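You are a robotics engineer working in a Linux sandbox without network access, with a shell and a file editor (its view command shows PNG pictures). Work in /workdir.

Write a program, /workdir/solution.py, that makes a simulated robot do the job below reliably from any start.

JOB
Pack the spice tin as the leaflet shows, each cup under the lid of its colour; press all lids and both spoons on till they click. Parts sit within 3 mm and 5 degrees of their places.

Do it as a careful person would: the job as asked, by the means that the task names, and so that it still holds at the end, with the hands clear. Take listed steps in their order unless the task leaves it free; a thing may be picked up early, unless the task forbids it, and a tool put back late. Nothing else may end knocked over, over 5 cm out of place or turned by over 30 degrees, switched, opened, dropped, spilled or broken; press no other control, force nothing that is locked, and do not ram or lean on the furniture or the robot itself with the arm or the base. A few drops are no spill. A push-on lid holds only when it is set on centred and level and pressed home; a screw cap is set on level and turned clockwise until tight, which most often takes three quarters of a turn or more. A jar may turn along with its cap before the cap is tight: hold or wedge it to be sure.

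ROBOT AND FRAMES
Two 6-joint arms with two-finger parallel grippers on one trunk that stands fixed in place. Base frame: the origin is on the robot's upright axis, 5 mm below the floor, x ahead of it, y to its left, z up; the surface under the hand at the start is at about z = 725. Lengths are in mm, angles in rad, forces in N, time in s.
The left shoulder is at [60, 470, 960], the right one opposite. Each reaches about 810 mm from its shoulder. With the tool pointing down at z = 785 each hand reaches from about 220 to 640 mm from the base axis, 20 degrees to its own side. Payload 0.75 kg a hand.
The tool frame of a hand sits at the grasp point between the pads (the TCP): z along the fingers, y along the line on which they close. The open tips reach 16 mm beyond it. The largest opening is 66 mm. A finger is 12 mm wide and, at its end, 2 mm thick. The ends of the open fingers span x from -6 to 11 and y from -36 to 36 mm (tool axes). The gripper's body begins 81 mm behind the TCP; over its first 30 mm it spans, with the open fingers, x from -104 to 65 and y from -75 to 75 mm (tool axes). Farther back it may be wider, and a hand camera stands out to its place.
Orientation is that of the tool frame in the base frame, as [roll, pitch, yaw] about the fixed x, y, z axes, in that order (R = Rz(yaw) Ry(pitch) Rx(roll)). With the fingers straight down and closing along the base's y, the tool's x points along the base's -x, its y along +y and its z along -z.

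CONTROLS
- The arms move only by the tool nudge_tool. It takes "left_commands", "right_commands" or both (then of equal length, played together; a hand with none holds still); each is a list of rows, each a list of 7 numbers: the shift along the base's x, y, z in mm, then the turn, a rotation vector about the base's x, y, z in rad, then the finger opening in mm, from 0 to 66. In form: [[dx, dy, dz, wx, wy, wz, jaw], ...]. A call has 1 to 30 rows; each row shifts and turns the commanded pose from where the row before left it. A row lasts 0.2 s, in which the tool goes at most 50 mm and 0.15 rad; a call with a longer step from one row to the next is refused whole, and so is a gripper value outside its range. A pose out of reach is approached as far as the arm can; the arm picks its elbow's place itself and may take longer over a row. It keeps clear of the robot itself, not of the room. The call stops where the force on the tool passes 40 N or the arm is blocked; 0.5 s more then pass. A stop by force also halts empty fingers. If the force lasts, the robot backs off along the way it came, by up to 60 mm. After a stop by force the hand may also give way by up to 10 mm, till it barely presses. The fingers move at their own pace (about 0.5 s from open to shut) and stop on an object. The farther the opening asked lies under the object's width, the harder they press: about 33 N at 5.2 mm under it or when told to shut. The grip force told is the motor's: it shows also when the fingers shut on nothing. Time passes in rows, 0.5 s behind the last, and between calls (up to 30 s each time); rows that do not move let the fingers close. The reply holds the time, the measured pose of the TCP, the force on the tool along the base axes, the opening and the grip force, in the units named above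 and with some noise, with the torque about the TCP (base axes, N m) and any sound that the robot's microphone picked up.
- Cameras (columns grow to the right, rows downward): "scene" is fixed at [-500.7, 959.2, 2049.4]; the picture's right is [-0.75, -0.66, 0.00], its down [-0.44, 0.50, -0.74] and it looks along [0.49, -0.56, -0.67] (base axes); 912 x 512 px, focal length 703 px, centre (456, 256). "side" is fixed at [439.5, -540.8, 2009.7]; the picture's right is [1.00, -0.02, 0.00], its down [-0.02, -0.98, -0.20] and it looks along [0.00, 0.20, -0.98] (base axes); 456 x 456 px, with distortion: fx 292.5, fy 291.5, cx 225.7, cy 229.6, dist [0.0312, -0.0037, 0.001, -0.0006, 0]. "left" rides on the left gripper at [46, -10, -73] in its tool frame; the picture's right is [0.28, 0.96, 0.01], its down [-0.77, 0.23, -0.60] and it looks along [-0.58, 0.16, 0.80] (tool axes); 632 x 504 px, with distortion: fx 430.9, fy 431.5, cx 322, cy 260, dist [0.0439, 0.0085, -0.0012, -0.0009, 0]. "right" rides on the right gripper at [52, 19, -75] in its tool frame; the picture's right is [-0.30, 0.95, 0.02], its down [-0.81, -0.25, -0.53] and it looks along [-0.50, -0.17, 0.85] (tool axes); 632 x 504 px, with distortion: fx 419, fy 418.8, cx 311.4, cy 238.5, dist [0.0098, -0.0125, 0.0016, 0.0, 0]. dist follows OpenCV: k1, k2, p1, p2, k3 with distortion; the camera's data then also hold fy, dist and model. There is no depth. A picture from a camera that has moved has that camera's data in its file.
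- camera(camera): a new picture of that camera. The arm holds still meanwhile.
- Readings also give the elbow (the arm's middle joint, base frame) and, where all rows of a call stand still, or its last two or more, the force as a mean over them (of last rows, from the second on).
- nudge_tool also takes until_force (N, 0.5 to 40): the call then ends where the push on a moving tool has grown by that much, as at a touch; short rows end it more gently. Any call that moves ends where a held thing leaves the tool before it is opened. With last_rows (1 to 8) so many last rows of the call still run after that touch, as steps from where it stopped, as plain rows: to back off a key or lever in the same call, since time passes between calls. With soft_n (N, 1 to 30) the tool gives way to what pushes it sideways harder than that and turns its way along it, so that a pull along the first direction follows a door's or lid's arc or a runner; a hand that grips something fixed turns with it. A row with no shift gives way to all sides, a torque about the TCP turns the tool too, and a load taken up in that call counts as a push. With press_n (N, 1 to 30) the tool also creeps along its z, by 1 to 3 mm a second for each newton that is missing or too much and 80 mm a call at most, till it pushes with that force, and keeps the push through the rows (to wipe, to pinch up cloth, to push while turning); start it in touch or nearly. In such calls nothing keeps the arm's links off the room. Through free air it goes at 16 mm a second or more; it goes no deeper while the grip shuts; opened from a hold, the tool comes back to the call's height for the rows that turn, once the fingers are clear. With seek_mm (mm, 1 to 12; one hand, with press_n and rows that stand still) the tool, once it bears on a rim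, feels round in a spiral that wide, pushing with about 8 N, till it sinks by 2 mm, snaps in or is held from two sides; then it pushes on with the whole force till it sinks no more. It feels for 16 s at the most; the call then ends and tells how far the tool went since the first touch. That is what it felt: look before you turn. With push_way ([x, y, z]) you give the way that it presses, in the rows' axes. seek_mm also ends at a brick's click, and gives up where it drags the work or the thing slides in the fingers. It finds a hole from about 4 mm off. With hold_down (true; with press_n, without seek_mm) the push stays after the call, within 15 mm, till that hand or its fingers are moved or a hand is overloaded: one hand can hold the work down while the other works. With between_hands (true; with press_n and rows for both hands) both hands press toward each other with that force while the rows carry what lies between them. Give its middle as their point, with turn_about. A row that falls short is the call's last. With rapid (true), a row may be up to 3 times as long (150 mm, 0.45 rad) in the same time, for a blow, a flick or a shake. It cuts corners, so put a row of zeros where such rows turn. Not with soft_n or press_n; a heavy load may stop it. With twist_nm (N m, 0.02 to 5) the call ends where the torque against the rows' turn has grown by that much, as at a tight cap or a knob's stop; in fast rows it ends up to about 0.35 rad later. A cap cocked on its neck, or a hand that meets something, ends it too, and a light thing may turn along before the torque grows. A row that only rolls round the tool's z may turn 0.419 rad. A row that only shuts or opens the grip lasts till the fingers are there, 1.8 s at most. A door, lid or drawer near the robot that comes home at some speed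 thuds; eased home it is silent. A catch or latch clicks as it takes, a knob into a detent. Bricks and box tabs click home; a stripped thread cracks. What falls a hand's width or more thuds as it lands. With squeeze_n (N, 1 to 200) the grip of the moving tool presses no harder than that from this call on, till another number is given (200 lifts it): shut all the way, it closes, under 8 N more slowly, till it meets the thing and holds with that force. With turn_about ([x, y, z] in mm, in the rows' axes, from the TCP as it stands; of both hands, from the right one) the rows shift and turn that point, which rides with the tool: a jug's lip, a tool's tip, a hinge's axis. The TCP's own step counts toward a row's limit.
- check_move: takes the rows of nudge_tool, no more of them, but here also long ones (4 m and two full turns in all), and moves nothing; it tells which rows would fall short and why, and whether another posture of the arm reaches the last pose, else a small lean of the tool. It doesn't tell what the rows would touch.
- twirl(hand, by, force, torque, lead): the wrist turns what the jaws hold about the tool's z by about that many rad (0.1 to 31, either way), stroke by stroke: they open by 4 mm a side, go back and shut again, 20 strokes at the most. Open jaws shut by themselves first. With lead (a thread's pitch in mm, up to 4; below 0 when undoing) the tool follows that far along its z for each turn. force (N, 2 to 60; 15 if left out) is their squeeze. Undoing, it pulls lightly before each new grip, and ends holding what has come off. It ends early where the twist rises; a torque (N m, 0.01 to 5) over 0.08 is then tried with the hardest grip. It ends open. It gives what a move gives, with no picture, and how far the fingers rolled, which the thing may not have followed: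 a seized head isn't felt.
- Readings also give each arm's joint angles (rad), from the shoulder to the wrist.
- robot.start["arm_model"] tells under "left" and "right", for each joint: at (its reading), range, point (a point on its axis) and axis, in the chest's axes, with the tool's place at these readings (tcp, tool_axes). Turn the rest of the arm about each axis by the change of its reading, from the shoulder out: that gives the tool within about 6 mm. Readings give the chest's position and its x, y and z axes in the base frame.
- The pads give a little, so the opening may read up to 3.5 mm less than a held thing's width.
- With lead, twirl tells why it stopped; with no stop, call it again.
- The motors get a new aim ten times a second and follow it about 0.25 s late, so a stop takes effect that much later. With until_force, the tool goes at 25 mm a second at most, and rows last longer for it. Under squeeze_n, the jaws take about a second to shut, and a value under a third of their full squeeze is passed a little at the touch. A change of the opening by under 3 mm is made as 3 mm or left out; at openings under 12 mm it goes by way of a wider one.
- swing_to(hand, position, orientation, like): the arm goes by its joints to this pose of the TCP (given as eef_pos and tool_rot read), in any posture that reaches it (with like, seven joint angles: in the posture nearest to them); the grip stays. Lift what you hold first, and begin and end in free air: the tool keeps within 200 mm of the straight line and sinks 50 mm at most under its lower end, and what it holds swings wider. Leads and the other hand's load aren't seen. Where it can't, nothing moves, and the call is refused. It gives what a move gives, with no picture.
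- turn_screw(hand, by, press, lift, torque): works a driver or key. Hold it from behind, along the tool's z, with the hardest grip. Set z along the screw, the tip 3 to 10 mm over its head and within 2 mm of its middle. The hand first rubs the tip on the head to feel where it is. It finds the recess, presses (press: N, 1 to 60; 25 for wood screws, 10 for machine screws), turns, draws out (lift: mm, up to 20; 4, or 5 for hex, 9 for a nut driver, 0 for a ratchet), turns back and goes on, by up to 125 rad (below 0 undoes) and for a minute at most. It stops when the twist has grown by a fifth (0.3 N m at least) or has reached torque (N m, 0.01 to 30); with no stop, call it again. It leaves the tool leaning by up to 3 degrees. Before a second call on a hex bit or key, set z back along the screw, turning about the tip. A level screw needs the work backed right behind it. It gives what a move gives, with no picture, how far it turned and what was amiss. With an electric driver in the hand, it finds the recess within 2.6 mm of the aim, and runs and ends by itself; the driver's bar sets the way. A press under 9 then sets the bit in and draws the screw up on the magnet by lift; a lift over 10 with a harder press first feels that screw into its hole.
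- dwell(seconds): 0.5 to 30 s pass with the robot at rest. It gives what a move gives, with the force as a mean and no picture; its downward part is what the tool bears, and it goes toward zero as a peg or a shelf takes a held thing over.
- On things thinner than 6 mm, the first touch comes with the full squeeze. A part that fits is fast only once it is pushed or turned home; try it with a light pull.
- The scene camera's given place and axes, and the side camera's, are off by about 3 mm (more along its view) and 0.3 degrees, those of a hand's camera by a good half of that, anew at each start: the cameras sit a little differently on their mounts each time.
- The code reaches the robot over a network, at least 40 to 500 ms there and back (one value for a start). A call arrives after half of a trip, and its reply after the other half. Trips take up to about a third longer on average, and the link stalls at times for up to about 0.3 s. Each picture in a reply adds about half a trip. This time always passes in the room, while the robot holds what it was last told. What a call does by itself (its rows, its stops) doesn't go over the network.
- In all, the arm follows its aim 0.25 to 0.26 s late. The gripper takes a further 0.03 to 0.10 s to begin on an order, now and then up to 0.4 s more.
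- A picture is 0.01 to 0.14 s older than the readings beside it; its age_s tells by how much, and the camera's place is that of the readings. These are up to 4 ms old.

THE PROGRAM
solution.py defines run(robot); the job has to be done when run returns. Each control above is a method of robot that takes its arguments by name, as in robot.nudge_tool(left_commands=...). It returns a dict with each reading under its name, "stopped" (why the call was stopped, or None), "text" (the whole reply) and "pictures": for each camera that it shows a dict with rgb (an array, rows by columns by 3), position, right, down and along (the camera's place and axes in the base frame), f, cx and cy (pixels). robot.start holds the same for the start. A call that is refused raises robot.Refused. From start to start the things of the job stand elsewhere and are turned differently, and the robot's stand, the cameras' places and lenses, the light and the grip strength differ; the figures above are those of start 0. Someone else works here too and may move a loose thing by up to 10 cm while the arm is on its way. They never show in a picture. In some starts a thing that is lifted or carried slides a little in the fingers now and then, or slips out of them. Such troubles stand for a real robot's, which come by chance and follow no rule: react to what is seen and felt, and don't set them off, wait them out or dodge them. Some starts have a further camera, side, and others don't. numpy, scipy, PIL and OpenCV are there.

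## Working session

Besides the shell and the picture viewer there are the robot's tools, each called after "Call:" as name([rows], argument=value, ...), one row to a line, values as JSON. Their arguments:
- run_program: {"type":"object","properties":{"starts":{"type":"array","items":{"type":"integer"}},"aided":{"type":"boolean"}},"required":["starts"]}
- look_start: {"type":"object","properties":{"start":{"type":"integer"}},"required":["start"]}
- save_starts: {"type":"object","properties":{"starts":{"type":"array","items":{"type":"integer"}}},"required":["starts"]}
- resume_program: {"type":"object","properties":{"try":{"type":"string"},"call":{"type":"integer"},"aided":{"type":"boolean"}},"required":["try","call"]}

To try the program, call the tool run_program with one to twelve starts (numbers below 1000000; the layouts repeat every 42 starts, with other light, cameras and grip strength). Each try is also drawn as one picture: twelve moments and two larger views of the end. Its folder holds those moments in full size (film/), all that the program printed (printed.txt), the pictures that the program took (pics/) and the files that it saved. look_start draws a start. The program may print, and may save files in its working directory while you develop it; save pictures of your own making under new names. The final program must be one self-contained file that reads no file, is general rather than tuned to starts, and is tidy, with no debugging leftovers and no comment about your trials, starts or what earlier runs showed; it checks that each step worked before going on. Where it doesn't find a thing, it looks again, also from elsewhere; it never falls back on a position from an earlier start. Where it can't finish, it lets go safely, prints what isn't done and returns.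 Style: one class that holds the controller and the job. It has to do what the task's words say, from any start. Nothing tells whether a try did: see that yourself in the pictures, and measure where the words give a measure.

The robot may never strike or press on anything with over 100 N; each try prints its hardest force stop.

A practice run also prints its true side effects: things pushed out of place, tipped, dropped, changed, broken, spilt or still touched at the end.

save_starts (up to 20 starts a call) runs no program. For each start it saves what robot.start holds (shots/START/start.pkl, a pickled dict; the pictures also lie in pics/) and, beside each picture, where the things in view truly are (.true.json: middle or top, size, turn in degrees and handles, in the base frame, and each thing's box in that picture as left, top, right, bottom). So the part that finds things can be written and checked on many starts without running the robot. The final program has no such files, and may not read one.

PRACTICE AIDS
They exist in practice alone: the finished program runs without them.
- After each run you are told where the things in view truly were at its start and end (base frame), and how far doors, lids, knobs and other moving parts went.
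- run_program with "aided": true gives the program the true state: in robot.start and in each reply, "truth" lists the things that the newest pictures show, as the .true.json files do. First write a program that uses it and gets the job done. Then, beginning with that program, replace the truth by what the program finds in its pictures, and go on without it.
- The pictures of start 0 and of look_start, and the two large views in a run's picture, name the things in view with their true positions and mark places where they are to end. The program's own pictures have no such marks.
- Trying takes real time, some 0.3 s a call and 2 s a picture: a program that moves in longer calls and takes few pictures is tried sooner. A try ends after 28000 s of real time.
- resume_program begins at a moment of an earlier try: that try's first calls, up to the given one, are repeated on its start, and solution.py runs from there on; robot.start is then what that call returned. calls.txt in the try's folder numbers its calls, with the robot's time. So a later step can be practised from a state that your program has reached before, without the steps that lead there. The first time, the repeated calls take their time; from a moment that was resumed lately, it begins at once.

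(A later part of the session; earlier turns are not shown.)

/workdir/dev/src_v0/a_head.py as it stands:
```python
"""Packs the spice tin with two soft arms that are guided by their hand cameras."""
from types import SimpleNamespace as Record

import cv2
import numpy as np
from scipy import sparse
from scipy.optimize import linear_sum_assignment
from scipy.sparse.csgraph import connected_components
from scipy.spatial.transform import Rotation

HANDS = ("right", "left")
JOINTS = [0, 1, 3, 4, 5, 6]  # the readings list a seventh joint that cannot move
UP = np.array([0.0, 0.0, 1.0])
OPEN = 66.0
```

```bash
cd /workdir && wc -l src/*.py dev/*.py && cat src/a_head.py src/b_geom.py src/c_calib.py
```

```text
    31 src/a_head.py
   220 src/b_geom.py
   104 src/c_calib.py
   153 src/d_vision.py
    55 src/e_parts.py
   114 src/g_control.py
   121 src/h_see.py
   102 src/i_plan.py
   173 src/j_skills.py
    16 dev/a_fric.py
    64 dev/ba0.py
     4 dev/build.py
    21 dev/fing.py
    14 dev/fing2.py
    20 dev/fing3.py
    48 dev/fit0.py
    16 dev/kp.py
    67 dev/lib0.py
    31 dev/mock.py
    62 dev/off.py
    22 dev/plot.py
    16 dev/t1.py
    43 dev/t2.py
    26 dev/t3.py
    30 dev/t4.py
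    11 dev/t5.py
    40 dev/tomo.py
    20 dev/top.py
    17 dev/x_chk.py
    13 dev/x_cups.py
    71 dev/x_dev.py
    21 dev/x_fric.py
    27 dev/x_id.py
    18 dev/x_in.py
    12 dev/x_job.py
    28 dev/x_lid.py
    30 dev/x_surv.py
  1881 total
"""Packs the spice tin with two soft arms that are guided by their hand cameras."""
from itertools import product

import cv2
import numpy as np
from scipy import sparse
from scipy.optimize import linear_sum_assignment
from scipy.sparse.csgraph import connected_components
from scipy.spatial import ConvexHull, cKDTree
from scipy.spatial.transform import Rotation

HANDS = ("right", "left")
JOINTS = [0, 1, 3, 4, 5, 6]  # the readings list a seventh joint that cannot move
UP = np.array([0.0, 0.0, 1.0])
OPEN = 66.0
REACH = 593.0  # of the wrist from the shoulder
HIGH = 1085.0  # a tool at this height clears everything on the table
STAND = (182.0, 815.0, 28.0)  # the robot's own plate: its front edge, middle height and half thickness
DETOUR = 4.0  # what setting a part down on its way costs, in the planner's measure of awkwardness
STIFFNESS = 1000.0 * np.array([200, 265, 400, 150, 100, 100])  # of the joints, in N mm a radian
TIP = np.array([3.0, 0.0, 16.5])  # the point between the fingertips, in tool axes
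# Sections of a finger: z, its edges in x, and its faces in y from half the opening.
FINGER = np.array([[16.5, -2.0, 8.0, 0.15, 2.3], [-38.5, -21.5, 19.3, 5.5, 25.5],
                   [-49.0, -25.5, 30.0, 6.5, 27.5], [-61.0, -29.0, 30.0, 7.0, 28.0]])


class Record:
    """A bundle of named values."""

    def __init__(self, **values):
        self.__dict__.update(values)


# ---------------------------------------------------------------- geometry

def turn(vector):
    """Rotation matrix of a rotation vector."""
    return cv2.Rodrigues(np.asarray(vector, float))[0]


def turn_of(matrix):
    """Rotation vector of a rotation matrix."""
    return Rotation.from_matrix(matrix).as_rotvec()


def norm(a):
    return np.linalg.norm(a, axis=-1)


def wrap(angle):
    return (angle + np.pi) % (2 * np.pi) - np.pi


def way(angle):
    """Level unit vectors for headings."""
    return np.stack([np.cos(angle), np.sin(angle), np.zeros(np.shape(angle))], -1)


def heading_of(vector):
    return np.arctan2(vector[..., 1], vector[..., 0])


def tool_axes(heading, lean):
    """Fingers down with their tips swung by lean toward heading; they close level, across it."""
    return turn(UP * heading) @ turn([0, -lean, 0]) @ np.diag([-1.0, 1.0, -1.0])


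def forward(arm, q):
    """Tool place, tool axes and Jacobian at the joint angles q."""
    R, t = np.eye(3), np.zeros(3)
    axes, points = np.empty((6, 3)), np.empty((6, 3))
    for i, (axis, point, angle) in enumerate(zip(arm.hinges, arm.points, q - arm.q0)):
        axes[i], points[i] = R @ axis, R @ point + t
        R = R @ turn(axis * angle)
        t = points[i] - R @ point
    p = R @ arm.p0 + t
    return p, R @ arm.R0, np.vstack([np.cross(axes, p - points).T, axes.T])


def inverse(arm, p, R, seed, any_heading=False):
    """Joint angles near the seed that come closest to the tool pose."""
    q, weight = seed.copy(), np.array([1, 1, 1, 300, 300, 0.0 if any_heading else 150.0])
    for _ in range(80):
        at, axes, J = forward(arm, q)
        rest = R @ axes.T
        miss = np.r_[p - at, rest[2, 1], -rest[2, 0], np.arctan2(rest[1, 0] - rest[0, 1], rest[0, 0] + rest[1, 1])]
        J = J * weight[:, None]
        step = np.linalg.solve(J.T @ J + 30 * np.eye(6), J.T @ (miss * weight) + 5 * (seed - q))
        q = np.clip(q + step / max(1, np.abs(step).max() / 0.25), *arm.limits)
        if norm(step) < 1e-4:
            break
    return q


def posture(arm, p, R):
    """Rough joint angles for a tool pose, with the elbow up and the forearm unrolled."""
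    wrist = p - arm.tool_length * R[:, 2] - arm.shoulder
    heading, rise = heading_of(wrist), np.arcsin(wrist[2] / norm(wrist))
    bend = np.arccos(min(norm(wrist) / arm.span, 0.99))
    dip = np.arctan2(-R[2, 2], R[:, 2] @ way(heading))
    return np.array([arm.side * heading, np.pi / 2 - bend - rise - arm.straight, arm.straight + 2 * bend, 0,
                     dip - bend + rise, arm.side * wrap(heading + np.pi / 2 - heading_of(R[:, 1]))])


def bearing(arm, place):
    return heading_of(place - arm.shoulder)


def stretch(arm, p, R):
    """How far the wrist lies from the shoulder at a tool pose."""
    return norm(p - arm.tool_length * R[..., 2] - arm.shoulder)


def in_reach(arm, p, R):
    """A tool place, drawn toward the shoulder as far as the arm needs."""
    for _ in range(200):
        if stretch(arm, p, R) > REACH:
            p = p - 2 * way(bearing(arm, p))
    return p


def gaze(arm, spot, height, swing, lean):
    """A tool pose at a given height whose camera has the spot in sight, beside the fingers."""
    axes = tool_axes(bearing(arm, spot) + swing * arm.side, lean)
    ray, eye = axes @ arm.eye_axes @ [0, -0.2, 1], axes @ arm.eye
    place = spot + ray * (height + eye[2] - spot[2]) / ray[2] - eye
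    place[0] = max(place[0], 260)
    return in_reach(arm, place, axes), axes


def lead(arm, q, sense):
    """How far each joint's aim lies ahead of the joint while it moves in the given sense."""
    lever = np.abs(forward(arm, q)[2][2]) / 500
    friction = np.array([0.0015, 0.004 + 0.015 * lever[1], 0.004, 0.001, 0.003, 0.0015])
    return sense * friction - lever * [0, 0.024, 0.011, 0, 0, 0]


def arm_of(start, hand):
    """The record of one arm: its model, its calibration and what it was last told."""
    model, chest = start["arm_model"][hand], np.array(start["chest position"])
    axes = np.array(model["axis"])[JOINTS]
    arm = Record(hand=hand, q0=np.array(model["at"])[JOINTS], hinges=axes / norm(axes)[:, None],
                 points=np.array(model["point"])[JOINTS] + chest, p0=np.array(model["tcp"]) + chest,
                 R0=turn(turn_of(np.array(model["tool_axes"]).T)),
                 limits=np.array(model["range"])[JOINTS].T + [[0.1], [-0.1]])
    arm.shoulder, elbow, wrist = arm.points[[1, 2, 4]]
    arm.side = -np.sign(arm.shoulder[1])  # the left arm mirrors the right one
    upper, fore = elbow - arm.shoulder, wrist - elbow
    arm.straight = arm.q0[2] - np.arccos(upper @ fore / norm(upper) / norm(fore))
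    arm.limits[0, 2] = arm.straight + 0.25
    arm.span, arm.tool_length = norm(upper) + norm(fore), norm(arm.p0 - wrist)
    place, lens = camera_pose(start["pictures"][hand])
    arm.eye, arm.eye_axes = arm.R0.T @ (place - arm.p0), arm.R0.T @ lens
    arm.errors = np.zeros(12)  # joint zeros, then the camera's shift and turn on its bracket
    arm.q, arm.aim, arm.sense = arm.q0.copy(), arm.q0.copy(), np.zeros(6)
    arm.jaw, arm.width, arm.load, arm.parked = OPEN, OPEN, None, False
    return arm


def joints_of(arm, reply):
    """The joint readings, sharpened by the finer reading of the tool's place."""
    q = np.array(reply[arm.hand + "_joint angles"])[JOINTS]
    p, R, J = forward(arm, q)
    read = Rotation.from_euler("xyz", reply[arm.hand + "_tool_rot"]).as_matrix()
    weight = np.repeat([1 / 0.1, 1 / 0.0006], 3)
    miss, J = np.r_[reply[arm.hand + "_eef_pos"] - p, turn_of(read @ R.T)] * weight, J * weight[:, None]
    return q + np.linalg.solve(J.T @ J + np.eye(6) / 0.0006 ** 2, J.T @ miss)


# ---------------------------------------------------------------- cameras

def camera_pose(picture):
    axes = np.c_[picture["right"], picture["down"], picture["along"]]
    return np.array(picture["position"], float), turn(turn_of(axes))


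def view_of(picture, arm):
    """A hand's picture, freed of distortion, with the joint angles at which it was taken."""
    f, rgb = picture["f"], np.ascontiguousarray(picture["rgb"])
    K = np.array([[f, 0, picture["cx"]], [0, picture.get("fy", f), picture["cy"]], [0, 0, 1]], float)
    maps = cv2.initUndistortRectifyMap(K, np.array(picture.get("dist", np.zeros(5)), float), None, K,
                                       rgb.shape[1::-1], cv2.CV_32FC1)
    inside = np.pad(np.ones(np.subtract(rgb.shape[:2], 6), np.uint8), 3)
    view = Record(rgb=cv2.remap(rgb, *maps, cv2.INTER_CUBIC, borderMode=cv2.BORDER_REPLICATE).astype(np.float32),
                  clear=cv2.remap(inside, *maps, cv2.INTER_NEAREST) & inside,
                  K=K, arm=arm, slop=np.zeros(6), q=arm.q.copy(), width=arm.width)
    place, lens = camera_pose(picture)
    p, R, J = forward(arm, view.q)
    axes = lens @ arm.eye_axes.T
    weight = np.repeat([1 / 0.1, 1 / 0.0004], 3)
    miss, J = np.r_[place - axes @ arm.eye - p, turn_of(axes @ R.T)] * weight, J * weight[:, None]
    view.q += np.linalg.solve(J.T @ J + np.eye(6) / 0.001 ** 2, J.T @ miss)
    pose_view(view)
    return view


def pose_view(view):
    """Puts the tool and the camera of a view where the calibration says that they were."""
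    arm = view.arm
    p, axes, view.J = forward(arm, view.q + arm.errors[:6])
    view.p, view.axes = p + view.slop[:3], turn(view.slop[3:]) @ axes
    eye, lens = bracket(arm)
    view.C, view.R = view.p + view.axes @ eye, view.axes @ lens


def bracket(arm):
    """The calibrated place and axes of a hand's camera in its tool frame."""
    twist = turn(arm.errors[9:])
    return twist @ arm.eye + arm.errors[6:9], twist @ arm.eye_axes


def project(view, points):
    local = (points - view.C) @ view.R @ view.K.T
    return np.clip(local[..., :2] / np.maximum(local[..., 2:], 1.0), -20000, 20000)


def hide(view, corners, margin):
    """Marks what a convex body covers in a view as not to be looked at."""
    hull = cv2.convexHull(project(view, corners).round().astype(np.int32))
    cv2.fillConvexPoly(view.clear, hull, 0)
    cv2.polylines(view.clear, [hull], True, 0, 2 * margin + 1)


def finger_corners(opening):
    """Corners by finger, section and corner, in tool axes."""
    return np.array([[[(x, side * (y + opening / 2), cut[0]) for x in cut[1:3] for y in cut[3:]]
                      for cut in FINGER] for side in (-1, 1)])


def hand_points(opening):
    """Points on the fingers and on the gripper's body, in tool axes."""
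    corners = finger_corners(opening)
    corners = np.concatenate([corners, corners[:, :, 1::2].mean(2, keepdims=True)], 2)
    shares = np.linspace(0, 1, 14)[:, None, None, None] ** 1.3
    fingers = corners[:, 0] + shares * (corners[:, 1] - corners[:, 0])
    body = [(x, y * half, z) for x, half, z in ((70, 38, -55), (38, 80, -65), (0, 80, -65), (-38, 80, -65), (-108, 40, -70))
            for y in (-1, -0.5, 0, 0.5, 1)]
    return np.vstack([fingers.reshape(-1, 3), corners[:, 2:].reshape(-1, 3), body])


def hide_fingers(view, margin):
    for finger in finger_corners(view.width) @ view.axes.T + view.p:
        for i in range(len(finger) - 1):
            hide(view, np.vstack(finger[i:i + 2]), margin)


def sample(view, pixels):
    """Colours at a grid of pixels, and which of them are in sight."""
    pixels = pixels.astype(np.float32)
    return (cv2.remap(view.rgb, pixels, None, cv2.INTER_LINEAR, borderMode=cv2.BORDER_REPLICATE),
            cv2.remap(view.clear, pixels, None, cv2.INTER_NEAREST) > 0)


# ---------------------------------------------------------------- calibration

def find_features(view):
    sift = cv2.SIFT_create(1200, contrastThreshold=0.012, enable_precise_upscale=True)
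    spots, looks = sift.detectAndCompute(view.rgb.mean(2).astype(np.uint8), view.clear)
    small = [i for i, spot in enumerate(spots) if spot.size < 10]
    view.spots, view.looks, view.matches = np.zeros((0, 2)), np.zeros((0, 128), np.float32), {}
    if small:
        view.spots = (np.array([spots[i].pt for i in small]) - view.K[:2, 2]) / np.diag(view.K)[:2]
        view.looks = np.sqrt(looks[small] / np.maximum(looks[small].sum(1, keepdims=True), 1))


def match_features(a, b):
    """Pairs of indices of the features that two views have in common."""
    nothing = np.zeros((0, 2), int)
    if min(len(a.spots), len(b.spots)) < 15:
        return nothing
    alike, each = a.looks @ b.looks.T, np.arange(len(a.spots))
    best = np.argpartition(-alike, 1, axis=1)[:, :2]
    apart = np.sqrt(np.maximum(2 - 2 * alike[each[:, None], best], 0))
    pairs = np.c_[each, best[:, 0]][(apart[:, 0] < 0.78 * apart[:, 1]) & (alike.argmax(0)[best[:, 0]] == each)]
    if len(pairs) < 15:
        return nothing
    fits = cv2.findEssentialMat(a.spots[pairs[:, 0]], b.spots[pairs[:, 1]], np.eye(3), cv2.RANSAC, 0.99, 0.003)[1]
    return pairs[fits[:, 0] > 0] if fits is not None and fits.sum() >= 12 else nothing


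def feature_tracks(views):
    """For each sighting of a shared feature: its view, its feature and its place in the view."""
    for view in views:
        if not hasattr(view, "spots"):
            find_features(view)
    first = np.cumsum([0] + [len(view.spots) for view in views])
    links = []
    for i, view in enumerate(views):
        for j in range(i):
            if j not in view.matches:
                view.matches[j] = match_features(view, views[j])
            links.append(view.matches[j] + [first[i], first[j]])
    links = np.vstack(links)
    graph = sparse.coo_matrix((np.ones(len(links)), links.T), shape=(first[-1], first[-1]))
    track = connected_components(graph, directed=False)[1]
    shared = np.bincount(track)[track] >= 2
    return (np.repeat(np.arange(len(views)), np.diff(first))[shared],
            np.unique(track[shared], return_inverse=True)[1], np.vstack([v.spots for v in views])[shared])


def block_rows(blocks, columns, count):
    """A sparse matrix with one block in each row of blocks."""
    n, height, width = blocks.shape
    return sparse.bsr_matrix((blocks, columns, np.arange(n + 1)), shape=(n * height, count * width)).tocsr()


def calibrate(arms, views):
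    """Fits the joints' zeros and the cameras' brackets to the views. Returns the points seen."""
    seen_in, track, spots = feature_tracks(views)
    count, size = track.max() + 1, 12 * len(arms)
    prior = np.r_[np.tile(np.repeat([0.008, 0.04, 1.7, 0.003], 3), len(arms)),
                  np.tile(np.repeat([0.15, 0.0005], 3), len(views))] ** -2.0
    trust = np.ones(len(track))
    for pixels in (60, 40, 25, 15, 10, 6, 4, 2.5, 1.5, 1, 0.8, 0.7, 0.6, 0.6, 0.6, 0.6):
        C, R = np.array([v.C for v in views])[seen_in], np.array([v.R for v in views])[seen_in]
        rays = np.einsum("nij,nj->ni", R, np.c_[spots, np.ones(len(spots))])
        rays /= norm(rays)[:, None]
        across = (np.eye(3) - rays[:, :, None] * rays[:, None]) * (trust[:, None, None] + 1e-6)
        normal, pull = np.tile(1e-12 * np.eye(3), (count, 1, 1)), np.zeros((count, 3, 1))
        np.add.at(normal, track, across)
        np.add.at(pull, track, across @ C[:, :, None])
        points = np.linalg.solve(normal, pull)[:, :, 0]
        reach = points[track] - C
        local = np.einsum("ni,nij->nj", reach, R)
        depth = np.clip(local[:, 2], 50, 900)
        miss = 400 * (spots - local[:, :2] / depth[:, None])
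        trust = (300 / depth) ** 2 / (1 + (norm(miss) / pixels) ** 2) ** 2
        weight = (depth == local[:, 2]) / (1 + (norm(miss) / pixels) ** 2) / max(0.3, pixels / 10)
        slope = np.zeros((len(track), 2, 3))
        slope[:, 0, 0] = slope[:, 1, 1] = 1
        slope[:, :, 2] = -local[:, :2] / depth[:, None]
        slope = (400 * weight / depth)[:, None, None] * slope @ R.transpose(0, 2, 1)
        by_view = block_rows(np.concatenate([-slope, np.cross(slope, reach[:, None])], 2), seen_in, len(views))
        by_point = block_rows(slope, track, count)
        firm = np.tile(1e-9 * np.eye(3), (count, 1, 1))
        np.add.at(firm, track, slope.transpose(0, 2, 1) @ slope)
        spread = np.linalg.inv(firm)
        tie = by_view.T @ by_point
        lean_on, rest = tie @ block_rows(spread, np.arange(count), count), (miss * weight[:, None]).ravel()
        chain = np.zeros((6 * len(views), len(prior)))
        for i, view in enumerate(views):
            carry, at = np.eye(6), 12 * HANDS.index(view.arm.hand)
            carry[:3, 3:] = np.cross(np.eye(3), view.C - view.p).T
            chain[6 * i:6 * i + 6, at:at + 12] = carry @ np.c_[view.J, np.kron(np.eye(2), view.axes)]
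            chain[6 * i:6 * i + 6, size + 6 * i:size + 6 * i + 6] = carry
        state = np.concatenate([arm.errors for arm in arms] + [view.slop for view in views])
        state += np.linalg.solve(chain.T @ (by_view.T @ by_view - lean_on @ tie.T).toarray() @ chain + np.diag(prior),
                                 chain.T @ (by_view.T @ rest - lean_on @ (by_point.T @ rest)) - prior * state)
        for arm, errors in zip(arms, state[:size].reshape(-1, 12)):
            arm.errors = errors
        for view, slop in zip(views, state[size:].reshape(-1, 6)):
            view.slop = slop
            pose_view(view)
    sure = (np.bincount(track, norm(miss) < 1) >= 3) & (np.trace(spread, axis1=1, axis2=2) < 4 ** 2)
    return points[sure]
```

```bash
cd /workdir && cat src/d_vision.py src/e_parts.py
```

```text
# ---------------------------------------------------------------- outlines
# An outline has one row for each point of an edge: place, tangent, and the depth of the side below it.
# Where that side faces the camera, its lower edge is the one that stands out.

def ring(radius, height, side=0.0, x=0.0):
    angles = np.linspace(0, 2 * np.pi, int(14 * np.sqrt(radius)), endpoint=False)
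    return np.c_[radius * way(angles) + [x, 0, height], way(angles + np.pi / 2), np.full(len(angles), side)]


def line(a, b, side=0.0, pitch=2.0):
    a, along = np.array(a, float), np.subtract(b, a)
    count = max(1, int(norm(along) / pitch))
    shares = (np.arange(count)[:, None] + 0.5) / count
    return np.c_[a + shares * along, np.tile(np.r_[along / norm(along), side], (count, 1))]


def box(x0, x1, y0, y1, height, side=0.0, pitch=2.0):
    corners = [(x0, y0, height), (x1, y0, height), (x1, y1, height), (x0, y1, height)]
    return np.vstack([line(corners[i - 1], corners[i], side, pitch) for i in range(4)])


def edge_profiles(view, outline, thing, reach, tin):
    """Edge strength across a thing's outline, and how its points move with the thing's pose and size."""
    offsets, tangents = thing.size * outline[:, :3] @ thing.axes.T, outline[:, 3:6] @ thing.axes.T
    facing = (np.cross(tangents, thing.axes[:, 2]) * (view.C - thing.at - offsets)).sum(1) > 0
    offsets = offsets - np.outer(facing * outline[:, 6] * thing.size, thing.axes[:, 2])
    points = thing.at + offsets
    across = np.cross(points - view.C, tangents)
    across /= norm(across)[:, None]
    pixels = project(view, points)
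    normal = (project(view, points + 0.1 * tangents) - pixels) @ [[0, 1], [-1, 0]]
    normal /= norm(normal)[:, None] + 1e-9
    across *= ((project(view, points + 0.1 * across) - pixels) * normal).sum(1, keepdims=True) / 0.1
    colours, seen = sample(view, pixels[:, None] + np.arange(-2 * reach, 2 * reach + 1)[:, None] / 2 * normal[:, None])
    strength = norm(cv2.filter2D(colours, -1, np.array([[-1, -2, -2, 0, 2, 2, 1]]) / 9)) * seen
    use = seen[:, 2 * reach]
    if tin is not None:
        rise = np.maximum(tin.at[2] + tin.kind.height * tin.size - points[:, 2:], 0) / (view.C[2] - points[:, 2:])
        use &= norm((points + rise * (view.C - points) - tin.at)[:, :2]) < BORE * tin.size - 0.5
    slope = np.c_[across, np.cross(offsets, across), (across * offsets).sum(1)]
    return strength[use], slope[use]


def fit(views, thing, slack, outline=None, tin=None):
    """Moves a thing onto its edges in the views. slack: how far its place, turn and size may be off.

    Returns the share of its visible outline that lies on edges, and how many outlines' worth was visible.
    """
    outline = thing.kind.outline if outline is None else outline
    slack, state, random = np.array(slack, float), np.zeros(7), np.random.default_rng(0)
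    at, axes, size, reach = thing.at, thing.axes, thing.size, 24
    steps = np.arange(-2 * reach, 2 * reach + 1) / 2
    for spread, blur in ((1.0, 2.0), (0.45, 1.2), (0.2, 0.7), (0, 1.5), (0, 1.0), (0, 0.7), (0, 0.6)):
        strength, slope = map(np.vstack, zip(*[edge_profiles(view, outline, thing, reach, tin) for view in views]))
        if len(slope) < 12:
            return 0.0, 0.0
        each, slope = np.arange(len(slope)), slope * slack
        stands_out = strength / (cv2.blur(strength, (19, 1)) + 2.0)
        if spread:
            tries = np.vstack([np.zeros(7), spread * random.normal(size=(1200, 7))])
            index = np.clip(2 * (tries @ slope.T + reach) + 0.5, 0, 4 * reach).astype(int)
            score = cv2.GaussianBlur(stands_out, (0, 1), 2 * blur)[each, index].mean(1)
            state += tries[np.argmax(score - 0.004 * ((state + tries) ** 2).sum(1))]
        else:
            below, above = np.roll(strength, 1, 1), np.roll(strength, -1, 1)
            peaks = stands_out * (strength > below) * (strength >= above)
            best = np.argmax(peaks * np.exp(-0.5 * (steps / 1.5 / blur) ** 2), 1)
            miss = steps[best] + (0.25 * (above - below) / (np.abs(2 * strength - below - above) + 1e-6))[each, best]
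            weight = np.minimum(peaks[each, best], 1.5) ** 2 / (1 + (miss / blur) ** 2) ** 2 / 2
            state += np.linalg.solve(slope.T * weight @ slope + np.eye(7), slope.T @ (weight * miss) - state)
        change = state * slack
        thing.at, thing.axes, thing.size = at + change[:3], turn(change[3:6]) @ axes, size * (1 + change[6])
    return np.mean((np.abs(miss) < 1) & (peaks[each, best] > 0.9)), len(slope) / len(outline)


def from_above(views, middle, half, step, heading=0.0):
    """Each view's colours and weights on a level grid whose columns run toward heading."""
    count = 2 * int(half / step) + 1
    span = step * np.c_[way(heading), way(heading + np.pi / 2)]
    corner, cells = middle - span.sum(1) * (count // 2), np.arange(count, dtype=np.float32)
    for view in views:
        H, flags = view.K @ view.R.T @ np.c_[span, corner - view.C], cv2.WARP_INVERSE_MAP
        seen = cv2.warpPerspective(view.clear, H, (count, count), flags=flags | cv2.INTER_NEAREST)
        seen = cv2.erode(seen, np.ones((3, 3))) * (H[2, 0] * cells + H[2, 1] * cells[:, None] + H[2, 2] > 0)
        if seen.any():
            u, v, height = np.r_[(view.C - corner) @ span / step, view.C[2] - middle[2]].astype(np.float32)
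            apart = (cells * step - u) ** 2 + (cells[:, None] * step - v) ** 2 + height ** 2
            yield (cv2.warpPerspective(view.rgb, H, (count, count), flags=flags | cv2.INTER_LINEAR),
                   seen * (height ** 2 / apart) ** 2 * 300 / height)


def edge_field(views, middle, half, step, heading=0.0):
    """Edges on a level grid, with their doubled angles as two layers; a third tells what is in sight."""
    total = np.zeros((2 * int(half / step) + 1,) * 2 + (3,), np.float32)
    for colours, weight in from_above(views, middle, half, step, heading):
        gx, gy = (cv2.Sobel(colours, -1, *order, scale=1 / 8) for order in ((1, 0), (0, 1)))
        xx, yy, xy = (cv2.transform(a * b, np.ones((1, 3))) for a, b in ((gx, gx), (gy, gy), (gx, gy)))
        share = weight / (xx + yy + 0.5 * cv2.blur(xx + yy, (5, 5)) + 9)
        total += cv2.merge([(xx - yy) * share, 2 * xy * share, weight])
    return total / (total[..., 2:] + 0.02)


def scan(field, outline, step, headings=(0.0,)):
    """For each cell of a field, how well an outline fits there, and at which heading."""
    best, which, half = np.full(field.shape[:2], -1.0), np.zeros(field.shape[:2]), int(norm(outline[:, :2]).max() / step) + 2
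    for heading in headings:
        kernel, angles = np.zeros((2 * half + 1, 2 * half + 1, 3), np.float32), 2 * (heading_of(outline[:, 3:]) + heading)
        column, row, _ = (outline[:, :3] @ turn(UP * heading).T / step + half).round().astype(int).T
        np.add.at(kernel, (row, column), np.c_[-np.cos(angles), -np.sin(angles), np.ones(len(angles))] / len(angles))
        a, b, seen = (cv2.filter2D(field[..., i], -1, kernel[..., i], borderType=cv2.BORDER_CONSTANT) for i in range(3))
        score = (a + b) / np.sqrt(np.maximum(seen, 0.3))
        which[score > best] = heading
        best = np.maximum(best, score)
    return best, which


def detect(views, kind, size, middle, half, count=1):
    """The likeliest places for things of a kind that stand at the height of middle, best first."""
    step, top, found = kind.step, middle + UP * kind.mark[0, 2] * size, []
    score, heading = scan(edge_field(views, top, half + kind.radius, step), kind.mark * size, step, kind.headings)
    cells = (np.arange(len(score)) - len(score) // 2) * step
    score[np.hypot(cells, cells[:, None]) > half] = -1
    for _ in range(count):
        row, column = np.unravel_index(score.argmax(), score.shape)
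        found.append(Record(kind=kind, size=size, at=middle + [cells[column], cells[row], 0],
                            axes=turn(UP * heading[row, column]), score=score[row, column]))
        score[np.hypot(cells - cells[column], cells[:, None] - cells[row]) < 20 * step] = -1
    return [thing for thing in found if thing.score > 0.1]


def nearest_views(views, thing, count=10):
    """The views that show most of a thing from closest by."""
    spots = thing.at + thing.size * thing.kind.mark[None, ::4, :3] @ thing.axes.T
    return sorted(views, key=lambda view: -sample(view, project(view, spots))[1].mean() ** 2 / norm(view.C - thing.at))[:count]


def colour_of(views, thing):
    """Logarithm of a thing's colour, from the views that look most steeply at it."""
    spots = thing.at + thing.size * thing.kind.patch[:, :3] @ thing.axes.T
    steep = sorted(views, key=lambda view: (thing.at[2] - view.C[2]) / norm(thing.at - view.C))
    colours = np.vstack([colour[seen] for colour, seen in (sample(view, project(view, spots[None])) for view in steep)])
    return np.log(np.median(colours[:3 * len(spots)], 0) + 15) if len(colours) else np.zeros(3)


def sort_by_colour(things, colours):
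    """For each of the given colours, the thing that has it, whatever the light."""
    seen, chosen = np.array([thing.colour for thing in things]), np.arange(len(colours))
    for _ in range(2):
        apart = norm(colours[:, None] - colours.mean(0) - seen + seen[chosen].mean(0))
        chosen = linear_sum_assignment(apart ** 2 - [thing.score for thing in things])[1]
    return [things[i] for i in chosen]


# ---------------------------------------------------------------- the parts at their usual size

def kind_of(radius, height, mark, outline=None, step=1.0, headings=(0.0,), **more):
    """mark: the level edges that are searched for; outline: all edges that are fitted."""
    return Record(radius=radius, height=height, mark=mark, outline=mark if outline is None else outline,
                  step=step, headings=headings, **more)


def grip_of(x, height, ahead, width, room):
    """Where the fingertips hold, how far they go ahead as they lean, their opening there and what frees them."""
    return Record(x=x, height=height, ahead=ahead, width=width, room=room)


# patch: where the colour is read; solids: upright cylinders as x, radius and top;
# entry: how far a part sinks into its place. Packed cups leave no room for fingers, so they are held inside the rim.
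BORE = 83.2
RING = 55.3  # from the tin's middle to that of an outer cup
CLIP = 49.6  # from the glass lid's middle to that of a clip
CLIPS = np.vstack([box(-6.7, 6.7, y - 1.4, y + 1.4, 18.4, 4.0)
                   for y in (-CLIP - 5.85, -CLIP + 5.85, CLIP - 5.85, CLIP + 5.85)])
TIN = kind_of(86.5, 58.0, ring(85.8, 57.2), np.vstack([ring(85.8, 57.2), ring(BORE, 57.2)]), 2.0,
              patch=ring(30.0, 3.0), solids=[(0, 86.5, 58.0)])
CUP = kind_of(26.8, 36.0, ring(24.1, 36.0), np.vstack([ring(24.1, 36.0), ring(26.8, 36.0)]),
              patch=ring(9.0, 27.0), solids=[(0, 26.8, 36.0)], entry=36.0, grip=grip_of(0, 31, 14, 39, -13))
LID = kind_of(26.5, 19.0, ring(26.5, 7.0), np.vstack([ring(26.45, 7.3, 1.0), ring(6.3, 18.4)]),
              patch=ring(20.0, 7.3), solids=[(0, 26.5, 7.3), (0, 6.5, 19.0)],
              entry=4.0, grip=grip_of(0, 11, 4, 13, 14))
GLASS = kind_of(91.0, 35.0, np.vstack([ring(73.0, 14.0), ring(88.2, 14.0)]),
                np.vstack([ring(73.0, 14.0), ring(88.2, 14.0), ring(11.8, 33.7, 19.5), CLIPS]), 2.0,
                patch=ring(80.0, 14.0), solids=[(0, 91.0, 14.0), (0, 12.0, 35.0)],
                entry=8.0, grip=grip_of(0, 21, 6, 24, 14))
GLASS_CLIPS = kind_of(60.0, 18.4, CLIPS, headings=np.arange(0, np.pi, 0.025))
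SPOON = kind_of(60.0, 10.5, np.vstack([box(-60, -12, -4, 4, 10.2, 10.0), ring(12.0, 10.5), ring(9.7, 10.5)]),
                headings=np.arange(0, 2 * np.pi, 0.04), patch=line((-57, 0, 10), (-14, 0, 10)),
                solids=[(0, 12.0, 10.5)] + [(x, 4.5, 10.0) for x in range(-56, -12, 6)],
                entry=6.0, grip=grip_of(-22, 6, 2, 8, 12))
CUP_TRAY = kind_of(170.0, 14.0, np.vstack([box(-d, d, -d - 10, d + 10, 14.0, pitch=4.0) for d in (108, 112)]),
                   step=4.0, headings=np.arange(-0.7, 0.7, 0.025), half=np.array([116.0, 126.0]))
LID_TRAY = kind_of(240.0, 14.0, np.vstack([box(-d, d, -d - 94, d + 94, 14.0, pitch=4.0) for d in (108, 112)]),
                   step=4.0, headings=np.arange(-0.7, 0.7, 0.02), half=np.array([115.0, 209.0]))

# The leaflet's order: the middle, then counter-clockwise from under a clip.
COLOURS = ("white", "yellow", "black", "red", "green", "orange", "brown")
CUP.colours = np.log(15.0 + np.array([(222, 217, 203), (209, 144, 14), (66, 51, 42), (158, 43, 27),
                                      (123, 141, 72), (174, 82, 30), (125, 93, 53)]))
LID.colours = np.log(15.0 + np.array([(219, 216, 199), (216, 183, 51), (74, 72, 66), (174, 68, 48),
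                                      (85, 143, 82), (215, 122, 49), (141, 104, 70)]))
TRAY_FLOOR = 4.0
TIN_FLOOR = 4.0
LID_SEAT = 31.3  # a closed lid's foot above its cup's
GLASS_SEAT = 50.0  # the closed glass lid's foot above the tin's
SPOON_SEAT = 12.0  # a clipped spoon's foot above the glass lid's
LEANS = np.array([tool_axes(0, lean) for lean in np.arange(-0.42, 0.85, 0.06)])
```

```bash
cd /workdir && cat src/g_control.py src/h_see.py
```

```text
class Trouble(Exception):
    """A step did not work out."""


class Packer:
    """Moves the arms, keeps track of the parts and packs the tin."""

    def __init__(self, robot):
        self.robot = robot
        self.arms = self.right, self.left = [arm_of(robot.start, hand) for hand in HANDS]
        self.views, self.parts, self.trays, self.clicks = [], [], [], 0
        self.read(robot.start)

    # ------------------------------------------------------------ the controller

    def read(self, reply):
        for arm in self.arms:
            arm.q, arm.width = joints_of(arm, reply), reply[arm.hand + "_gripper_width"]
            arm.p, arm.axes, arm.J = forward(arm, arm.q + arm.errors[:6])
            arm.force = np.array(reply[arm.hand + "_ft_force"])
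        self.clicks += any(sound in str(reply.get("heard")) for sound in ("snap", "click"))

    def send(self, arm, aims):
        """Leads the commanded pose through the given joint angles."""
        rows, (p, R, _) = [], forward(arm, arm.aim)
        for aim in aims:
            at, axes, _ = forward(arm, aim)
            step = np.r_[at - p, turn_of(axes @ R.T)]
            parts = 1 + int(max(norm(step[:3]) / 49, norm(step[3:]) / 0.145))
            rows += [(step / parts).tolist() + [float(arm.jaw)]] * parts
            p, R = at, axes
        arm.aim, arm.parked = aims[-1], False
        for first in range(0, len(rows), 30):
            reply = self.robot.nudge_tool(**{arm.hand + "_commands": rows[first:first + 30]})
            self.read(reply)
            if reply["stopped"]:
                arm.aim, arm.sense = arm.q, np.zeros(6)
                raise Trouble(f"the {arm.hand} arm was stopped: {reply['stopped']}")

    def follow(self, arm, path, rest=1):
        """Moves along joint angles, leading each joint by what its friction holds it back."""
        aims, q = [], arm.q
        spare = arm.aim - q - lead(arm, q, arm.sense)
        for goal in path:
            arm.sense = np.clip(arm.sense + (goal - q) / 0.0008, -1, 1)
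            spare = spare * np.exp(-np.abs(goal - q) / 0.25)
            aims.append(goal + lead(arm, goal, arm.sense) + spare)
            q = goal
        self.send(arm, aims + aims[-1:] * rest)

    def move(self, arm, *legs, rest=1):
        """Goes in straight lines through legs of place, axes and millimetres a row."""
        path, q = [], arm.q + arm.errors[:6]
        for place, axes, pace in legs:
            p, R, _ = forward(arm, q)
            goal = inverse(arm, place, axes, q if norm(place - p) + 200 * norm(turn_of(axes @ R.T)) < 120
                           else posture(arm, place, axes))
            count = 1 + int(max(norm(place - p), 300 * np.abs(goal - q)[3:].max()) / pace)
            for share in np.arange(1, count) / count:
                tilt = turn(share * np.cross(R[:, 2], axes[:, 2])) @ R
                path.append(inverse(arm, p + share * (place - p), tilt, q + share * (goal - q), any_heading=True))
            path.append(goal)
            q = goal
        self.follow(arm, [q - arm.errors[:6] for q in path], rest)
        if norm(arm.p - place) > 30:
            raise Trouble(f"the {arm.hand} arm fell short")

    def set_jaws(self, arm, opening):
        rows = 2 + int(abs(opening - arm.width) / 25)
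        arm.jaw = min(opening, OPEN)
        self.send(arm, [arm.aim] * rows)

    def guide(self, arm, point, goal, axes, tolerance, tries=4):
        """Brings a point that rides with the tool down to a goal, correcting what the soft joints leave."""
        for _ in range(tries):
            at = arm.p + arm.axes @ point
            if norm((at - goal)[:2]) < tolerance and at[2] < goal[2] + 1.2:
                break
            R = axes if norm(turn_of(axes @ arm.axes.T)) > 0.012 else arm.axes
            target = np.r_[goal[:2], np.clip(at[2] - 0.5, goal[2] - 2, goal[2])]
            self.move(arm, (target - R @ point, R, np.clip(norm(target - at) / 4, 3, 12)))
        return arm.p + arm.axes @ point - goal

    def rise(self, arm, height):
        """Lifts the tool, slowly and straight at first."""
        self.move(arm, (arm.p + UP * 12, arm.axes, 4), (in_reach(arm, arm.p + UP * height, arm.axes), arm.axes, 20))

    def travel(self, arm, place, axes):
        """Goes to a pose over the top of the work, with the other arm out of the way."""
        self.park(self.arms[arm is self.right])
        level, pace = HIGH if arm.parked else self.table + 150, 32 if arm.load else 45
        legs = [(in_reach(arm, p * [1, 1, 0] + UP * level, R), R, pace)
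                for p, R in ((arm.p, arm.axes), (place, axes)) if p[2] < level - 10]
        self.move(arm, *legs, (in_reach(arm, place, axes), axes, pace))

    def park(self, arm):
        if not arm.parked:
            heading = 0.45 * arm.side
            self.move(arm, (in_reach(arm, arm.p * [1, 1, 0] + UP * HIGH, arm.axes), arm.axes, 45),
                      (arm.shoulder * [1, 1, 0] + 300 * way(heading) + UP * HIGH, tool_axes(heading, 0), 45))
            arm.parked = True

    def synchronise(self, arm):
        """Sets the commanded pose, which cannot be read, to a known one."""
        aim = arm.q + lead(arm, arm.q, arm.sense)
        p, R, _ = forward(arm, aim)
        try:
            self.read(self.robot.swing_to(hand=arm.hand, position=p.tolist(), like=np.insert(aim, 2, 0).tolist(),
                                          orientation=Rotation.from_matrix(R).as_euler("xyz").tolist()))
            arm.aim = aim
        except self.robot.Refused:
            pass

    # ------------------------------------------------------------ seeing

    def look(self, arm):
        view = view_of(self.robot.camera(camera=arm.hand)["pictures"][arm.hand], arm)
        hide_fingers(view, 8)
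        return view

    def sweep(self, arm, gazes):
        """Takes a picture for each spot, height, swing and lean."""
        views = []
        for spot, height, swing, lean in gazes:
            self.travel(arm, *gaze(arm, np.r_[spot[:2], self.table], height, swing, lean))
            views.append(self.look(arm))
        return views

    def floor(self, place):
        """The height of the table or the tray at a place."""
        return self.table + TRAY_FLOOR * any(self.outside(tray, place) < 0 for tray in self.trays)

    @staticmethod
    def outside(tray, places):
        return (np.abs((places - tray.at) @ tray.axes)[..., :2] - tray.kind.half * tray.size).max(-1)

    def search(self, views, kind, middle, half, count, rough=False):
        """Things of a kind that stand at about the height of middle, with their edges fitted."""
        found = detect(views, kind, self.size, middle, half, count)
        for thing in found:
            near = nearest_views(views, thing)
            if kind is GLASS:
                thing.axes = (detect(near, GLASS_CLIPS, self.size, thing.at, 3) + [thing])[0].axes
            slack = [1.5, 1.5, 2.5 if rough else 1, 0, 0, 0.02, 0.012 if rough else 0.002]
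            thing.support, thing.seen = fit(near, thing, slack, tin=self.tin if self.in_tin(thing) else None)
            thing.colour, thing.packed = colour_of(near, thing), False
        return [thing for thing in found if thing.support + thing.score > 0.9 and thing.seen > 0.25]

    def in_tin(self, thing):
        return thing.kind in (CUP, LID) and norm((thing.at - self.tin.at)[:2]) < BORE * self.size

    def find_tin_and_trays(self, side):
        """Looks over the whole table from high up."""
        for arm in self.arms:
            self.views += self.sweep(arm, [((x, -arm.side * y), HIGH, side * swing, lean) for x, y, swing, lean in (
                (400, 470, -0.6, -0.3), (560, 450, 0.5, -0.1), (560, 270, -0.8, 0.0), (380, 280, 0.9, -0.3),
                (370, 80, -0.5, -0.2), (540, 60, 0.4, 0.1), (450, -120, -0.3, 0.15))])
        calibrate(self.arms, self.views)
        tins = [tin for z in range(696, 745, 8) for size in np.arange(0.9, 1.11, 0.025)
                for tin in detect(self.views, TIN, size, np.array([450.0, -70.0, z]), 320)]
        self.tin = max(tins, key=lambda tin: tin.score, default=None)
        if not tins or self.tin.score < 0.4:
            raise Trouble("the tin was not found")
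        fit(nearest_views(self.views, self.tin), self.tin, [2, 2, 4, 0, 0, 0, 0.02], TIN.mark)
        self.table, self.size = self.tin.at[2], self.tin.size
        self.trays = (detect(self.views, CUP_TRAY, 1.0, self.tin.at + [0, -250, 0], 200)
                      + detect(self.views, LID_TRAY, self.size, self.tin.at + [0, 330, 0], 220))
        if len(self.trays) < 2:
            raise Trouble("the trays were not found")

    def find_parts(self, side):
        """Looks at the work from closer by, calibrates the arms on it and names the parts."""
        tin, cups, lids = self.tin.at, self.trays[0].at, self.trays[1].at + 90 * self.trays[1].axes[:, 1]
        for arm, own, other in ((self.left, lids, tin), (self.right, cups, (tin + lids) / 2)):
            self.views += self.sweep(arm, [(spot, self.table + height, side * swing, lean) for spot, height, swing, lean in (
                (other, 230, 0.3, 0.45), (tin, 150, -0.2, 0.5), (tin, 190, 0.8, 0.1), ((tin + own) / 2, 170, -1.1, 0.0),
                ((tin + own) / 2, 200, 1.3, -0.25), (own, 150, 0.0, 0.3), (own, 170, -0.7, -0.25), (own, 200, 0.7, -0.1))])
        points = calibrate(self.arms, self.views)
        fit(nearest_views(self.views, self.tin), self.tin, [3, 3, 3, 0, 0, 0, 0.01], TIN.mark)
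        self.table = self.tin.at[2]
        cups, lids, glass, spoons = [
            self.search(self.views, kind, np.r_[self.trays[kind is not CUP].at[:2], self.table + TRAY_FLOOR], half, count, True)
            for kind, half, count in ((CUP, 260, 9), (LID, 330, 9), (GLASS, 240, 1), (SPOON, 330, 2))]
        if min(len(cups), len(lids)) < 7 or len(glass + spoons) < 3:
            raise Trouble(f"only {len(cups)} cups, {len(lids + glass)} lids and {len(spoons)} spoons were found")
        self.cups, self.lids = sort_by_colour(cups, CUP.colours), sort_by_colour(lids, LID.colours)
        self.glass, self.spoons = glass[0], spoons
        self.parts = self.cups + self.lids + glass + spoons
        self.size = np.median([thing.size for thing in self.cups + self.lids + glass * 7])
        names = [f"{colour} {what}" for what in ("cup", "lid") for colour in COLOURS]
        for thing, name in zip(self.parts + [self.tin], names + ["glass lid", "first spoon", "second spoon", "tin"]):
            thing.name, thing.size, thing.packed = name, self.size, thing is self.tin
            fit(nearest_views(self.views, thing), thing, [0.7, 0.7, 0.7, 0, 0, 0.005, 0])
        self.table = self.tin.at[2]
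        apart = np.min([self.outside(tray, points) for tray in self.trays] + [norm((points - tin)[:, :2]) - 100], 0)
        tall = points[:, 2] > self.table + np.where(apart > 0, 15, 80)
        self.clutter = cKDTree(points[tall & (points[:, 2] < HIGH - 50)])

    def survey(self):
        self.table = 720.0
        for arm in self.arms:
            self.park(arm)
            self.synchronise(arm)
        for step in (self.find_tin_and_trays, self.find_parts):
            try:
                step(1)
            except Trouble:
                step(-0.6)

    def locate(self, views, thing, half):
        """Finds a thing again within half of where it is thought to be. True if it is there."""
        others = [other for other in self.parts if other is not thing and other.kind is thing.kind]
        for found in self.search(views, thing.kind, thing.at, half, 1 + int(half / 15)):
            if all(norm(other.at - found.at) > 20 for other in others):
                thing.at, thing.axes = found.at, found.axes
                return True
        return False

    def see_load(self, arm):
        """Measures how the load sits in the fingers. Returns the view, with the load masked out."""
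        view, thing = self.look(arm), arm.load
        for slack in (1.0, 3.5):
            thing.at, thing.axes = view.p + view.axes @ arm.hold, view.axes @ arm.hold_axes
            support, _ = fit([view], thing, slack * np.array([1.5, 1.5, 1.5, 0.025, 0.025, 0.015, 0]))
            if support > 0.55:
                arm.hold, arm.hold_axes = view.axes.T @ (thing.at - view.p), view.axes.T @ thing.axes
                break
        else:
            raise Trouble(f"the {thing.name} is not seen in the fingers")
        if thing.kind is not GLASS:
            edges = thing.size * thing.kind.outline[:, :3]
            hide(view, thing.at + np.vstack([edges, edges * [1, 1, 0]]) @ thing.axes.T, 4)
        return view
```

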